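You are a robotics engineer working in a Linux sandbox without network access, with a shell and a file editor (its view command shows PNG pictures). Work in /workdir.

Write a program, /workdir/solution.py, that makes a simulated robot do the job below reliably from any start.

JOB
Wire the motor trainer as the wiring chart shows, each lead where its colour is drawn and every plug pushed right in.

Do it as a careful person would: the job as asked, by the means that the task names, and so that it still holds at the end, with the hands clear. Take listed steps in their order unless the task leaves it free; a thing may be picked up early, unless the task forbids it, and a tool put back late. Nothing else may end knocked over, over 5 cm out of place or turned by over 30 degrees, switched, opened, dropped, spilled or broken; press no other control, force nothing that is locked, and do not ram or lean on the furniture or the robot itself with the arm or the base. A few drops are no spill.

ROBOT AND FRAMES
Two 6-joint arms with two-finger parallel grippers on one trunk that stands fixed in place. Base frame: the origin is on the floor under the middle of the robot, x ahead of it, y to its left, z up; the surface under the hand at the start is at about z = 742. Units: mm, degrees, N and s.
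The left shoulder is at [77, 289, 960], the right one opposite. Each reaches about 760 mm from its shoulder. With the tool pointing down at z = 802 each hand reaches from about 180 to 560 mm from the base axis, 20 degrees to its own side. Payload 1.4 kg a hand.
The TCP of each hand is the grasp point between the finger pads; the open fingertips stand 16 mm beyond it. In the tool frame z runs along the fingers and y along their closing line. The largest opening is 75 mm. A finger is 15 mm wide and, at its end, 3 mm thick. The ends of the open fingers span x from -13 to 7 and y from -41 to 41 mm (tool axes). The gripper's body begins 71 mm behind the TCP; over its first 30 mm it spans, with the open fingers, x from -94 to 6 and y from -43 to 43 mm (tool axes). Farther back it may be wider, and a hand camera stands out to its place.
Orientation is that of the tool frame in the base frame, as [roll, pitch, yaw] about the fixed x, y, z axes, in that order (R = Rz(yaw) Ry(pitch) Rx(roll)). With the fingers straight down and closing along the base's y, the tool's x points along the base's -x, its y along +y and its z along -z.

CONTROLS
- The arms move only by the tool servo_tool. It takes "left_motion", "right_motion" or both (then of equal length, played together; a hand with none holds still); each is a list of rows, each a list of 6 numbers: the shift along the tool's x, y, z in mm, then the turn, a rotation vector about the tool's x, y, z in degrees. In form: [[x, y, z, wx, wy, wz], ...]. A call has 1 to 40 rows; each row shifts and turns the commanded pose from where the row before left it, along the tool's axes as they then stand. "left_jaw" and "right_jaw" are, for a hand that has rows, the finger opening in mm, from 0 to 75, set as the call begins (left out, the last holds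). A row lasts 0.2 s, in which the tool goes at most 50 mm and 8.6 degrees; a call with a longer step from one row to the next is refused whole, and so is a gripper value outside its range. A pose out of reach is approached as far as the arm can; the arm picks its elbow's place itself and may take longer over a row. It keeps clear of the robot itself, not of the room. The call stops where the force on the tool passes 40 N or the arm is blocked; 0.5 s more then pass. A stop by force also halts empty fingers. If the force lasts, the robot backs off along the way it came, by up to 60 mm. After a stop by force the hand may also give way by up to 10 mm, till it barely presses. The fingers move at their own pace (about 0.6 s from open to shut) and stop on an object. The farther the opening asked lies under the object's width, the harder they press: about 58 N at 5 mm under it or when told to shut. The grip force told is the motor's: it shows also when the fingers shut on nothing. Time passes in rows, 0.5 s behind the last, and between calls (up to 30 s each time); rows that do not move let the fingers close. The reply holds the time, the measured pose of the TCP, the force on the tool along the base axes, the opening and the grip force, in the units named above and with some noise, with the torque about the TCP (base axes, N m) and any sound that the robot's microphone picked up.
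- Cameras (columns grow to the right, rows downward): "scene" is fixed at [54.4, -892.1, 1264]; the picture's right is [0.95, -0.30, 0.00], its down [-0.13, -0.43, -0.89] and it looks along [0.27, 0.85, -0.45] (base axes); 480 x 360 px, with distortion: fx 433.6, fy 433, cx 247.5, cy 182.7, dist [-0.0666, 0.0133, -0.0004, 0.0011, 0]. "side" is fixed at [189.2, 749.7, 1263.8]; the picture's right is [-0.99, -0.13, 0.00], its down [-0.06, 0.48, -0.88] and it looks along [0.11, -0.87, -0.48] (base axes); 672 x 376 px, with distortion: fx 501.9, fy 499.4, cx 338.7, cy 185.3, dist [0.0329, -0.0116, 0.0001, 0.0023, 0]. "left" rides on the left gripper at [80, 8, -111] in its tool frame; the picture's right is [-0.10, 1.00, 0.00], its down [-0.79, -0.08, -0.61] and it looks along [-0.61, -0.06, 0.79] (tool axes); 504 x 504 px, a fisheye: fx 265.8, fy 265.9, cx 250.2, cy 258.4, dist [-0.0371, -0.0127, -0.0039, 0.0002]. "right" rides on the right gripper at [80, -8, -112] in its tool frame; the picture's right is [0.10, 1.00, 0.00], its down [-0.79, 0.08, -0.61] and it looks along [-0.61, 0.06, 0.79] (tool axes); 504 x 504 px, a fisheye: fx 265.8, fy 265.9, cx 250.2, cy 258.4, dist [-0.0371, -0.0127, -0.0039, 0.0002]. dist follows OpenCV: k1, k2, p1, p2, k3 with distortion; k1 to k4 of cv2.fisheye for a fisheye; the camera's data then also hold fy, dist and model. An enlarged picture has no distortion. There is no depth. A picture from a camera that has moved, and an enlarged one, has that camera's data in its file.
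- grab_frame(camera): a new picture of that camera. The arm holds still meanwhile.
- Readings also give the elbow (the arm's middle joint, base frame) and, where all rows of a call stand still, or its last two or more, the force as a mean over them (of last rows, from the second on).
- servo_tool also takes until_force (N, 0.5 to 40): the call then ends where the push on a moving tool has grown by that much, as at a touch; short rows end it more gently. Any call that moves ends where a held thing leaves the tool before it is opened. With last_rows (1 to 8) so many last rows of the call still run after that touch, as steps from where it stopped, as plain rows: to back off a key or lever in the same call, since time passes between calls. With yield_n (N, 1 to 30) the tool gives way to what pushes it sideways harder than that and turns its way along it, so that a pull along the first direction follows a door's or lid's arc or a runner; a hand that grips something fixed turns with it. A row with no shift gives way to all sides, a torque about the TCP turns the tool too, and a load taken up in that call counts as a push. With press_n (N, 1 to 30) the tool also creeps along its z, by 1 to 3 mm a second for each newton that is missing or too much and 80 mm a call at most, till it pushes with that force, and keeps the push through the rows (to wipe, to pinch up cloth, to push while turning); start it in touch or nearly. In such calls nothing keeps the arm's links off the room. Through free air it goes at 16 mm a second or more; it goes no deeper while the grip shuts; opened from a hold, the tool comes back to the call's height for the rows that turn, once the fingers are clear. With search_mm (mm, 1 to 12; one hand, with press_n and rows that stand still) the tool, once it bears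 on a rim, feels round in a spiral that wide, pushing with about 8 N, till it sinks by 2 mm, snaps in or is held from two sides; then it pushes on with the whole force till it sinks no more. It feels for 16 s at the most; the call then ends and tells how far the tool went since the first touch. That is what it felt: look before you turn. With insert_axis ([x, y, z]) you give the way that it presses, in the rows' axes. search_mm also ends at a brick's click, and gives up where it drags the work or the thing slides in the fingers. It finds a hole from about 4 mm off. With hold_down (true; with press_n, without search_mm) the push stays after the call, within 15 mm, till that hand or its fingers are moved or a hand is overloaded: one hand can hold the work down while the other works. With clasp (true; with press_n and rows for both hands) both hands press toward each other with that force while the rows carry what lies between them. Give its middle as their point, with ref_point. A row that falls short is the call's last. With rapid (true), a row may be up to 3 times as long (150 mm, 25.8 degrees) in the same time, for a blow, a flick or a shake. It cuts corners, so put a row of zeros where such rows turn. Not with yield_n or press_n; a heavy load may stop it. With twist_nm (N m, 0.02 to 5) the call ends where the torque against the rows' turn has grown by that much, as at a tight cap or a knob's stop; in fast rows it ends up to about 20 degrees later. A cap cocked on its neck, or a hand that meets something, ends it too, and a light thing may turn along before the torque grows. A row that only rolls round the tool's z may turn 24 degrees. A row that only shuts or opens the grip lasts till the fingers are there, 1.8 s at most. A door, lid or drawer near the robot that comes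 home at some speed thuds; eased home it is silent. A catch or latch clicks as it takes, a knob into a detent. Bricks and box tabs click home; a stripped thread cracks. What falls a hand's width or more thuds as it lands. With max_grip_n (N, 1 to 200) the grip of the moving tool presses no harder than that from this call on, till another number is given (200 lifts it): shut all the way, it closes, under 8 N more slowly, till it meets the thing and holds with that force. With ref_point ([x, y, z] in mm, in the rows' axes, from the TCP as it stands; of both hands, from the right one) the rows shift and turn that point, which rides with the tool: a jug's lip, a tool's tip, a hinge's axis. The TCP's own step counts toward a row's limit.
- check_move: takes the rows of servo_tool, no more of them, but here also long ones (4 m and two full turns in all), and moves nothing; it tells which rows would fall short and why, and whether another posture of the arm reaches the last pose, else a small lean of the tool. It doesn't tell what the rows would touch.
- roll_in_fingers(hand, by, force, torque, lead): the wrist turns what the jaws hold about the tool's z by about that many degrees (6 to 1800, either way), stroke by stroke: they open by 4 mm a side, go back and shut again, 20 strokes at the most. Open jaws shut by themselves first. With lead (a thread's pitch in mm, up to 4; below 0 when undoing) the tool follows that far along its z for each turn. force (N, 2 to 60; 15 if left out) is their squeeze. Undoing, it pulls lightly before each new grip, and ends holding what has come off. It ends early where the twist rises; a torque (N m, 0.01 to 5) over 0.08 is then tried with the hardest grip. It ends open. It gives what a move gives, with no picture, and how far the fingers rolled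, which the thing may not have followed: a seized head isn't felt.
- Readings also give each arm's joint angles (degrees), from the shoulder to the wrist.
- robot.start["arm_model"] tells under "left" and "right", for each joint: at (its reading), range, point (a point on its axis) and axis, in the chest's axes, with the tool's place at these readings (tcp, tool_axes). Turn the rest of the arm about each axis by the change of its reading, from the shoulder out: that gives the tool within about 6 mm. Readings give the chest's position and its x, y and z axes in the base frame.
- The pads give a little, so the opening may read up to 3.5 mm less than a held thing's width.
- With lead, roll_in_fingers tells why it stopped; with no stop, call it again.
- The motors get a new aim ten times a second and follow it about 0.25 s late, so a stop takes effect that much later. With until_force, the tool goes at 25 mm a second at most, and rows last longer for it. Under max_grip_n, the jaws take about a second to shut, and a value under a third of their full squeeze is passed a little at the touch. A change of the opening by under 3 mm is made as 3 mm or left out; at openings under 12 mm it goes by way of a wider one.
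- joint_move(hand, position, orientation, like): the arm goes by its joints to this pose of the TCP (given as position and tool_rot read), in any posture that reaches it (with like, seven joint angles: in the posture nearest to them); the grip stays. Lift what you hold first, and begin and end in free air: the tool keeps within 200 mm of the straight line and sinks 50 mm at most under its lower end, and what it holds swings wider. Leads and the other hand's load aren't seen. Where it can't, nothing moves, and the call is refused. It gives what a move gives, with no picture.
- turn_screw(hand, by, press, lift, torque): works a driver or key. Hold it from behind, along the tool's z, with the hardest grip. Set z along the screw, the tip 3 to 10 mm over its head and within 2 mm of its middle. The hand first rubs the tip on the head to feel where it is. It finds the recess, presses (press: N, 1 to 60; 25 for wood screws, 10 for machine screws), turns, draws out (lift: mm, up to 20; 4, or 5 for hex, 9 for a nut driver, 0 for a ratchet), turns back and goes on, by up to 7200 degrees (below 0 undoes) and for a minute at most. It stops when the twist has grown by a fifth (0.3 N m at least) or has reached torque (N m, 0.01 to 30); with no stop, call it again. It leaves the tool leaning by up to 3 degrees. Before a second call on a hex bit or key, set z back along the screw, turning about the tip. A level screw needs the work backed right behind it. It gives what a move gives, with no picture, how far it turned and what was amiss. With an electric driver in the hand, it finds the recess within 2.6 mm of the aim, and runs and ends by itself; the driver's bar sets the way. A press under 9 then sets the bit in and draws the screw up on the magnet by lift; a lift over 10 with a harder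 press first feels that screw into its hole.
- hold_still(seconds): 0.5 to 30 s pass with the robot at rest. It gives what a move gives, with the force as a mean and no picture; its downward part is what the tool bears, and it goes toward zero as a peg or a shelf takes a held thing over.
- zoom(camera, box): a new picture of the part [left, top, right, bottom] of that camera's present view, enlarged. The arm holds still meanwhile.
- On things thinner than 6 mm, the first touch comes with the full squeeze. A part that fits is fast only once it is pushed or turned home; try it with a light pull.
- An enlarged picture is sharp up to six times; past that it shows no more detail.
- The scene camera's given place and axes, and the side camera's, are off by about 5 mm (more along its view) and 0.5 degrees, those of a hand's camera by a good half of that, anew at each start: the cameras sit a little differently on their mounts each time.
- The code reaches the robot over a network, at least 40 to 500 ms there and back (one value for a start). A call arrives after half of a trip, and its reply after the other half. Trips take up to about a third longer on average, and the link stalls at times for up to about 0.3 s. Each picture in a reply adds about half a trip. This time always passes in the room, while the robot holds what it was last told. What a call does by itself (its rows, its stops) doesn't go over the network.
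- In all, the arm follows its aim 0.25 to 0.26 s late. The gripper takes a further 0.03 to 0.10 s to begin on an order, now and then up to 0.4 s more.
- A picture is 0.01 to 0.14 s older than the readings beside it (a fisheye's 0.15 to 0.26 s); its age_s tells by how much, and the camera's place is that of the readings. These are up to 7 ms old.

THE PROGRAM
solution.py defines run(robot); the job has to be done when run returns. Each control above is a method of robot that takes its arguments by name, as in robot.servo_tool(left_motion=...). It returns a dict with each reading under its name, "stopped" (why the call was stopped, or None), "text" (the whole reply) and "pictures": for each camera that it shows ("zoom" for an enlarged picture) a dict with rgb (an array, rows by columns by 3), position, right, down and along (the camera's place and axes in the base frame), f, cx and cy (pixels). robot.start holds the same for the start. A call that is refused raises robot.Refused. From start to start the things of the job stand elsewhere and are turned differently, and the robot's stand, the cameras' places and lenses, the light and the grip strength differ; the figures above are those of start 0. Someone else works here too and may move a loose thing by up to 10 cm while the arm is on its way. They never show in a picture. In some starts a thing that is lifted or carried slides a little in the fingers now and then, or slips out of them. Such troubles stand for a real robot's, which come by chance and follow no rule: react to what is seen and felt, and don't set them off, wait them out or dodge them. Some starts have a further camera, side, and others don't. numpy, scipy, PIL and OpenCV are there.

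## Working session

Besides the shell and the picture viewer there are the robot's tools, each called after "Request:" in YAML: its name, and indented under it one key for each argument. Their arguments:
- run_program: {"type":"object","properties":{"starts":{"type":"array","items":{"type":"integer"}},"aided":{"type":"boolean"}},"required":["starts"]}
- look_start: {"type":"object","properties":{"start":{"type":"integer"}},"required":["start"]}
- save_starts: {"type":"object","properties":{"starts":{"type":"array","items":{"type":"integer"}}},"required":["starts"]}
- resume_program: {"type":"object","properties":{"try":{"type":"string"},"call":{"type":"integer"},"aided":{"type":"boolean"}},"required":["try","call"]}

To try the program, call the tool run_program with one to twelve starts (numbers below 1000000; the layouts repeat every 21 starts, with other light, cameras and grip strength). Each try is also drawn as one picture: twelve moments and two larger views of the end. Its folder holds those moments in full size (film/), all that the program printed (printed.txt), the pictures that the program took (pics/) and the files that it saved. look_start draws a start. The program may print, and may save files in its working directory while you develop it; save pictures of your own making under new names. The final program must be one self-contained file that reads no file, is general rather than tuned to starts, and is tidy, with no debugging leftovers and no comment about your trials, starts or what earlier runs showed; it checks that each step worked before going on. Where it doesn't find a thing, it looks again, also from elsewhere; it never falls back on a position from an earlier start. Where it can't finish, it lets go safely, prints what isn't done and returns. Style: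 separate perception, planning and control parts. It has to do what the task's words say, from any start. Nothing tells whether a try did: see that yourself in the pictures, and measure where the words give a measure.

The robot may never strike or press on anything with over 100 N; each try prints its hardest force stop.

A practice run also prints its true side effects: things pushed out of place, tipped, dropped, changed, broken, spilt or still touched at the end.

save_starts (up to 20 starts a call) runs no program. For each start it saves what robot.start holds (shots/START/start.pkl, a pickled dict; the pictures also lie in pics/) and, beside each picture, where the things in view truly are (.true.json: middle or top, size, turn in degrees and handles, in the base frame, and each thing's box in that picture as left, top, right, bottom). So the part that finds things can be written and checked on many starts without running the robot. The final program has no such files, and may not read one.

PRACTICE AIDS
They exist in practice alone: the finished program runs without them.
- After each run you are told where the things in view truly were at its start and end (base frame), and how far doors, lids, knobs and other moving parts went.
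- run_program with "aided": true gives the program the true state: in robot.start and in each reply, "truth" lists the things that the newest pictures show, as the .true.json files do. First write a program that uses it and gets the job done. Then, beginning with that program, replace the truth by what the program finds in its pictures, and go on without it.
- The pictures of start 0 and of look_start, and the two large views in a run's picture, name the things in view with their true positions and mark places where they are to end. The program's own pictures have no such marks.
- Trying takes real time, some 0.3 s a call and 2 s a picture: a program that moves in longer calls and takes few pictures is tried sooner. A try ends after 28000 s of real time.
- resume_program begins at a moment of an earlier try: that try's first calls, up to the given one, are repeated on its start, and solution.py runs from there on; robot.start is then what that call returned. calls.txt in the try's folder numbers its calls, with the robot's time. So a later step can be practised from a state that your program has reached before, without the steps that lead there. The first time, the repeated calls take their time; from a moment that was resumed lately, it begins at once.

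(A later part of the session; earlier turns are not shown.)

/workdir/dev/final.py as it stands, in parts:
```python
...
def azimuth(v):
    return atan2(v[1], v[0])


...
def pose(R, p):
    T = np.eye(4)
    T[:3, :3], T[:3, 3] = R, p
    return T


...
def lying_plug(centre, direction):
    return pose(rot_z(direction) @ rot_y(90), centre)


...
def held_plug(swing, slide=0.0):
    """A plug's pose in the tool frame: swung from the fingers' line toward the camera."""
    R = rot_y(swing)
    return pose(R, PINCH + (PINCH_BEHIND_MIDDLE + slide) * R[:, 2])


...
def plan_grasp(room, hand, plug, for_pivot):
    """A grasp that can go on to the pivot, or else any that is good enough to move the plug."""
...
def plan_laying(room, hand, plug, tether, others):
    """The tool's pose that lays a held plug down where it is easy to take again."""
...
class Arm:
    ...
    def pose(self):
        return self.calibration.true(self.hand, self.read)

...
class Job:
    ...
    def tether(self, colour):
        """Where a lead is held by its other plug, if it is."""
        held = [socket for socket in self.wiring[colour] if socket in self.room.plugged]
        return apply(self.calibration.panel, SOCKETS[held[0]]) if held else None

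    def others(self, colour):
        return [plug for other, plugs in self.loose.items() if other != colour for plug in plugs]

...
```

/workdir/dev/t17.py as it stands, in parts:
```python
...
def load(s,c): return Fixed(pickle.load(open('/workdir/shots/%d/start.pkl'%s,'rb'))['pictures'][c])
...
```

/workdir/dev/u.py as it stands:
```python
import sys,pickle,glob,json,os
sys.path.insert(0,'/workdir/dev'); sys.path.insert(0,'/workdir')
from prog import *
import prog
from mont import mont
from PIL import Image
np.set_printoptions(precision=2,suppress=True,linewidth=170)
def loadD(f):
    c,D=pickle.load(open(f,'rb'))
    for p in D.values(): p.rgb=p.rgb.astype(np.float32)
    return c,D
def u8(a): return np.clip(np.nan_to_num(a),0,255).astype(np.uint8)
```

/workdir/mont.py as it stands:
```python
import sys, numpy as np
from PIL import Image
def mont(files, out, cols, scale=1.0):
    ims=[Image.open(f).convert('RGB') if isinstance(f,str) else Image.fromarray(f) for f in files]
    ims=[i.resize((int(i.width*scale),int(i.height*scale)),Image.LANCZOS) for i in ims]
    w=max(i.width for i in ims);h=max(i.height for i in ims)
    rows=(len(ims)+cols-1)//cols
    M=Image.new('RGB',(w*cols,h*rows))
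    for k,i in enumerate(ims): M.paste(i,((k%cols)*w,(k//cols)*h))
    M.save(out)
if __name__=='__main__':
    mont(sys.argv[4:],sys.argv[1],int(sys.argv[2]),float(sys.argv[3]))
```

View /workdir/v/a.png

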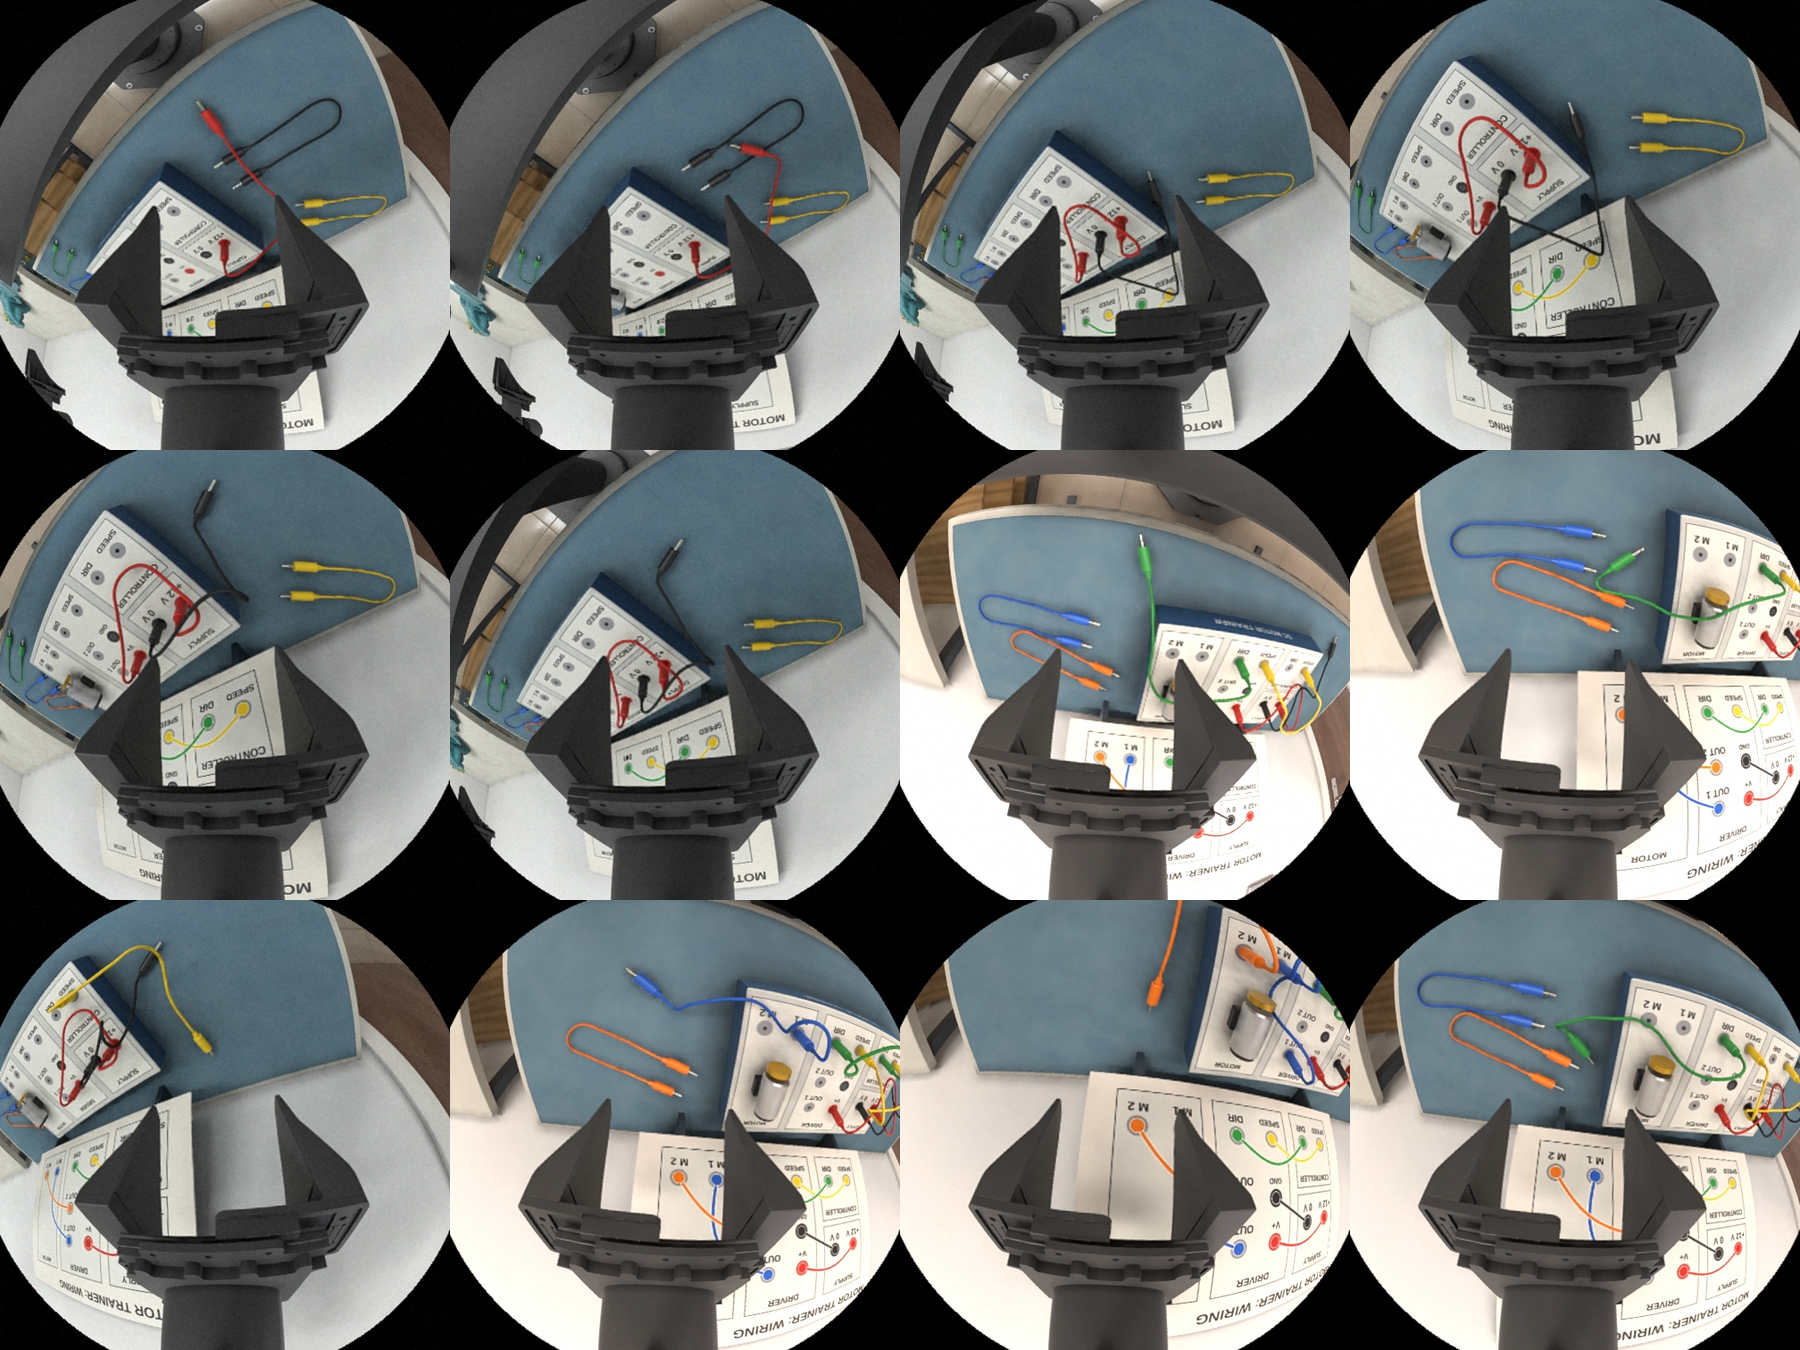

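```bash
cd /workdir/dev; cat >> u.py <<'E'
def ck(run,n):
    import harness
    u=pickle.Unpickler(open(glob.glob('/workdir/runs/%s*/ck/%04d.pkl'%(run,n))[0],'rb')); u.persistent_load=lambda i:None; return u.load()
E
cat > t21.py <<'E'
from u import *
for n,c,p,a,h in ((67,'red',(270,148),174,'left'),(175,'black',(427.7,104.7),163,'left'),(192,'black',(337,134),123.5,'left'),(209,'black',(316,135),113,'left'),(399,'green',(257,-250),-156,'right')):
    j=ck('023',n); P=lying_plug(np.r_[p,748.],a); g=plan_grasp(j.room,h,P,False); T=plan_laying(j.room,h,held_plug(g.swing),j.tether(c),j.others(c)); Q=T@held_plug(g.swing)
    print(c,a,'swing',g.swing,'facing',round(azimuth(g.pose[:3,1])-90),'->',Q[:3,3],round(azimuth(Q[:3,2])),'tether',j.tether(c))
E
python3 t21.py; cd ..; ./lg 023 284 313 | grep -vE "desc|ends| held|scan" | cut -c1-150; ./lg 023 | grep -E "hover" | cut -c1-70 | tr '\n' ';'
```

```text
red 174 swing 80 facing -6 -> [357.6 202.7 748.2] -78 tether [410.9  57.4 792. ]
black 163 swing 135 facing -77 -> [316.8 136.3 749.4] 57 tether [416.8  17.1 792. ]
black 123.5 swing 135 facing -57 -> [316.9 136.3 749.4] 57 tether [416.8  17.  792. ]
black 113 swing 135 facing -67 -> [316.9 136.3 749.4] 57 tether [416.9  17.  792. ]
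green -156 swing 95 facing 39 -> [ 395.5 -276.5  747.4] 64 tether [338.5 -95.3 792. ]
 284 rise 2 yellow 1.3 0.59
 284 SEATED yellow 2 snap True rise 1.3
 284 == plug yellow t=513 {0: 'red', 4: 'red', 1: 'black', 2: 'yellow'}
 287 plug yellow [477. 147.5 748.2] 12.39 0.45 True 0.0
 290 hover [-1.3 -0.2 -0.4 2.5 6.5 -0. ] 0.42
 294 down [-0.1 0.6 -0.8] [-1.6 0.2 3.6]
 295 shut [0.9 1. -0.6] 11.8 7.2
 297 == picked yellow t=534 {0: 'red', 4: 'red', 1: 'black', 2: 'yellow'}
 299 loose 11.8 7.0
 300 push 1.2 lag 2.43 [2.3 1.5 2.5 -0.5 -0.4 -0.2] [-1.7 3.5 0.4]
 301 push 1.64 lag 5.5 [5.9 0.7 3.6 -0.7 1.4 -0.4] [1. -0.3 -1.4]
 302 push 2.63 lag 5.08 [5.5 0.8 3.4 -0.7 1. -0.1] [0.2 3.2 -0.2]
 303 push 3.54 lag 2.89 [3.2 1.2 2. -0.6 0.4 -0.1] [1.4 2.4 1.4]
 304 push 4.06 lag 2.32 [2.6 1.2 0.4 -0.5 0.8 0. ] [0.6 2.6 0.5]
 305 push 4.48 lag 3.48 [4.4 0.9 0.1 -0.6 1.2 0.1] [1. 2.8 1.1]
 306 push 4.5 lag 3.48 [4.5 0.9 0.2 -0.6 1.2 0.1] [1.1 3.6 -1. ]
 307 push 4.5 lag 3.48 [4.4 0.9 0.1 -0.6 1.2 0.1] [0.9 3.5 -0.3]
 308 SETBACK the plug doesn't swing in the fingers
 313 == plug yellow t=566 {0: 'red', 4: 'red', 1: 'black', 2: 'yellow'}
 32 hover [-1.8 -0.7 -1.5 0.1 -0.4 -0. ] 0.9; 73 hover [-2.5 -0.2 0.9 -1.5 -0.8 0. ] 0.8; 90 hover [-2.4 -2.6 0.4 -3. 5.3 -0. ] 0.86; 133 hover [-1.5 0.2 0. 0.4 0.8 0. ] 0.76; 175 hover [-3.7 -1.4 -0.9 -0.8 4.4 0. ] 0.22; 181 hover [-2.6 2.8 0. 0.8 5.8 0. ] 0.46; 198 hover [-1.1 -1.2 -0.2 1. -2.8 -0. ] 0.66; 215 hover [-1.1 -1.1 0.5 1. -3.5 -0. ] 0.67; 232 hover [-1.4 -1.1 0.7 1. -2.2 -0. ] 0.64; 249 hover [-1.2 0.1 -1.6 0. 0.7 0. ] 0.94; 290 hover [-1.3 -0.2 -0.4 2.5 6.5 -0. ] 0.42; 319 hover [0.2 -0.4 -1.4 0.7 0.3 0. ] 0.91; 363 hover [-1.3 1.3 -0.8 0.6 -0.6 -0. ] 0.9; 405 hover [-3.1 -1.7 0.5 -2.1 4.1 -0. ] 0.78; 424 hover [-1.7 1.8 -1.4 0.6 0.9 0.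 ] 0.93; 544 hover [-0.9 -0.3 -2.4 0. -0. 0. ] 0.79; 667 hover [-0.3 0.3 -1.7 -0.2 0.4 -0. ] 0.74; 793 hover [-0.3 -0.3 -1.9 0.1 0.4 0. ] 0.9; 846 hover [-1.7 0.4 -1.7 -0.3 -0. 0. ] 0.91; 969 hover [0.2 0.1 -0.6 -1.2 2.7 0. ] 0.41;1059 hover [-2.2 -0.5 -2.5 -1.1 1.5 -0. ] 0.87;1135 hover [-1.8 -1. -2.7 -0.2 -0.2 -0. ] 0.9;1225 hover [-1.3 0.6 -0.1 -1.6 2.5 -0. ] 0.39;1231 hover [-1.1 1. -0.5 -0.4 1. 0. ] 0.53;
```

```bash
cd /workdir; python3 mont.py v/a.png 6 0.62 $(for n in 0172 0175 0181 0287 0290 0969 1222 1225 1231 0087 0360 0284; do ls runs/023*/fits/${n}_0.jpg; done); python3 -c "
from PIL import Image; print(Image.open('/workdir/v/a.png').size)"
```

```text
(1872, 624)
```

View /workdir/v/a.png

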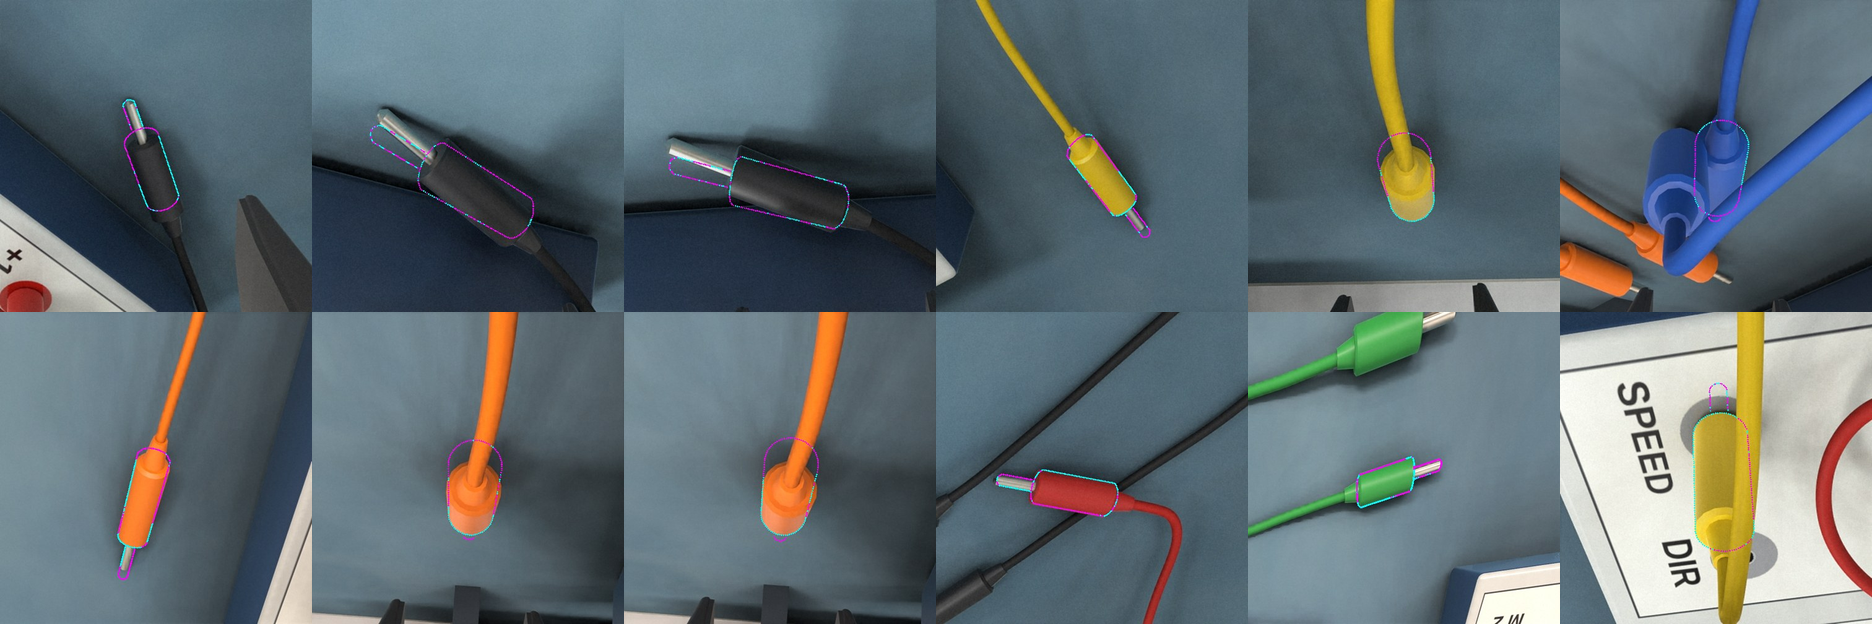

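```bash
cd /workdir; ./lg 023 | grep -E " tip \[|SEATED" | grep -v ends | awk '/SEATED/{print s, "|", $3,$4,$6,$8; s=""; next} {gsub(/[][]/," "); s=s" "$5"/"$8 (($0~/snap/)?"*":"")}' | sed -E 's/.*(( [-0-9.]+\/[-0-9.]+\*?){7} \|)/\1/'; ./lg 023 267 284 | grep -vE "ends| held|desc"
```

```text
 -1.2/0.5 -10.6/3.6 -13.8/10.3 -18.7/15.6* | red 0 True 0.65
 -2.6/0.5 -6.3/6.2 -12.8/10.7 -14.8/15.2 -17./22. -24.1/24.1* | red 4 True 0.17
 -3.2/0.8 -10./5. -13.3/11. -18.7/14.1* | black 1 True 0.71
 -2.8/-0.3 -10.2/4.7 -13.3/11. -17.7/15.4* | yellow 2 True 1.3
 -0.5/2.1 -9.2/4.7 -11.7/12.6 -13.9/17.1 -19./21.8* | yellow 8 True 0.51
 -2./1.2 -8.3/4.5 -12.2/10.8 -15.6/14.2* | green 9 True 0.41
 -2./1.1 -5.2/6.1 -2.5/0.5 -5.6/5. -11.5/11.4 -12.7/15.9 -17.7/19.1* | green 3 True -0.11
 -2.5/1.5 -5./5. -2.3/0.7 -5.8/6.4 -11.3/10.2 -12.6/16.5 -17.4/17.1* | blue 10 True 0.23
 -1.2/9.1 -3./0.4 -5.7/5.7 -11.6/11.4 -13.2/16.9 -15.2/21.7 -21.2/24.2* | blue 5 True 0.29
 -4.5/6.5 -3.4/0.9 -5.6/6.2 -10.9/11.4 -12.2/17.1 -13.5/21.6 -18.6/22.6* | orange 11 True 0.4
 -1.5/2.9 -9.7/4.8 -12.2/10.9 -16.9/15.1* | orange 7 True 0.2
 267 holds 23.03 for 18.33 facing -84.39 [-0.6 -0. -14. ] sure 0.99
 267 == present yellow 2 t=490 {0: 'red', 4: 'red', 1: 'black'}
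 269 line 0 [1.1 -1.1 0.4 -0. -0.1 0.1]
 274 tip [0.3 -0.2 -2.8] [0. 0.6 -0.3] None
 275 tip [-0.2 0.3 -10.2] [-1. -0.2 4.7] None
 276 tip [-1. -0. -13.3] [-0.9 0.5 11. ] None
 277 tip [-1.6 0.9 -17.7] [-0.5 1. 15.4] snap
 284 rise 2 yellow 1.3 0.59
 284 SEATED yellow 2 snap True rise 1.3
 284 == plug yellow t=513 {0: 'red', 4: 'red', 1: 'black', 2: 'yellow'}
```

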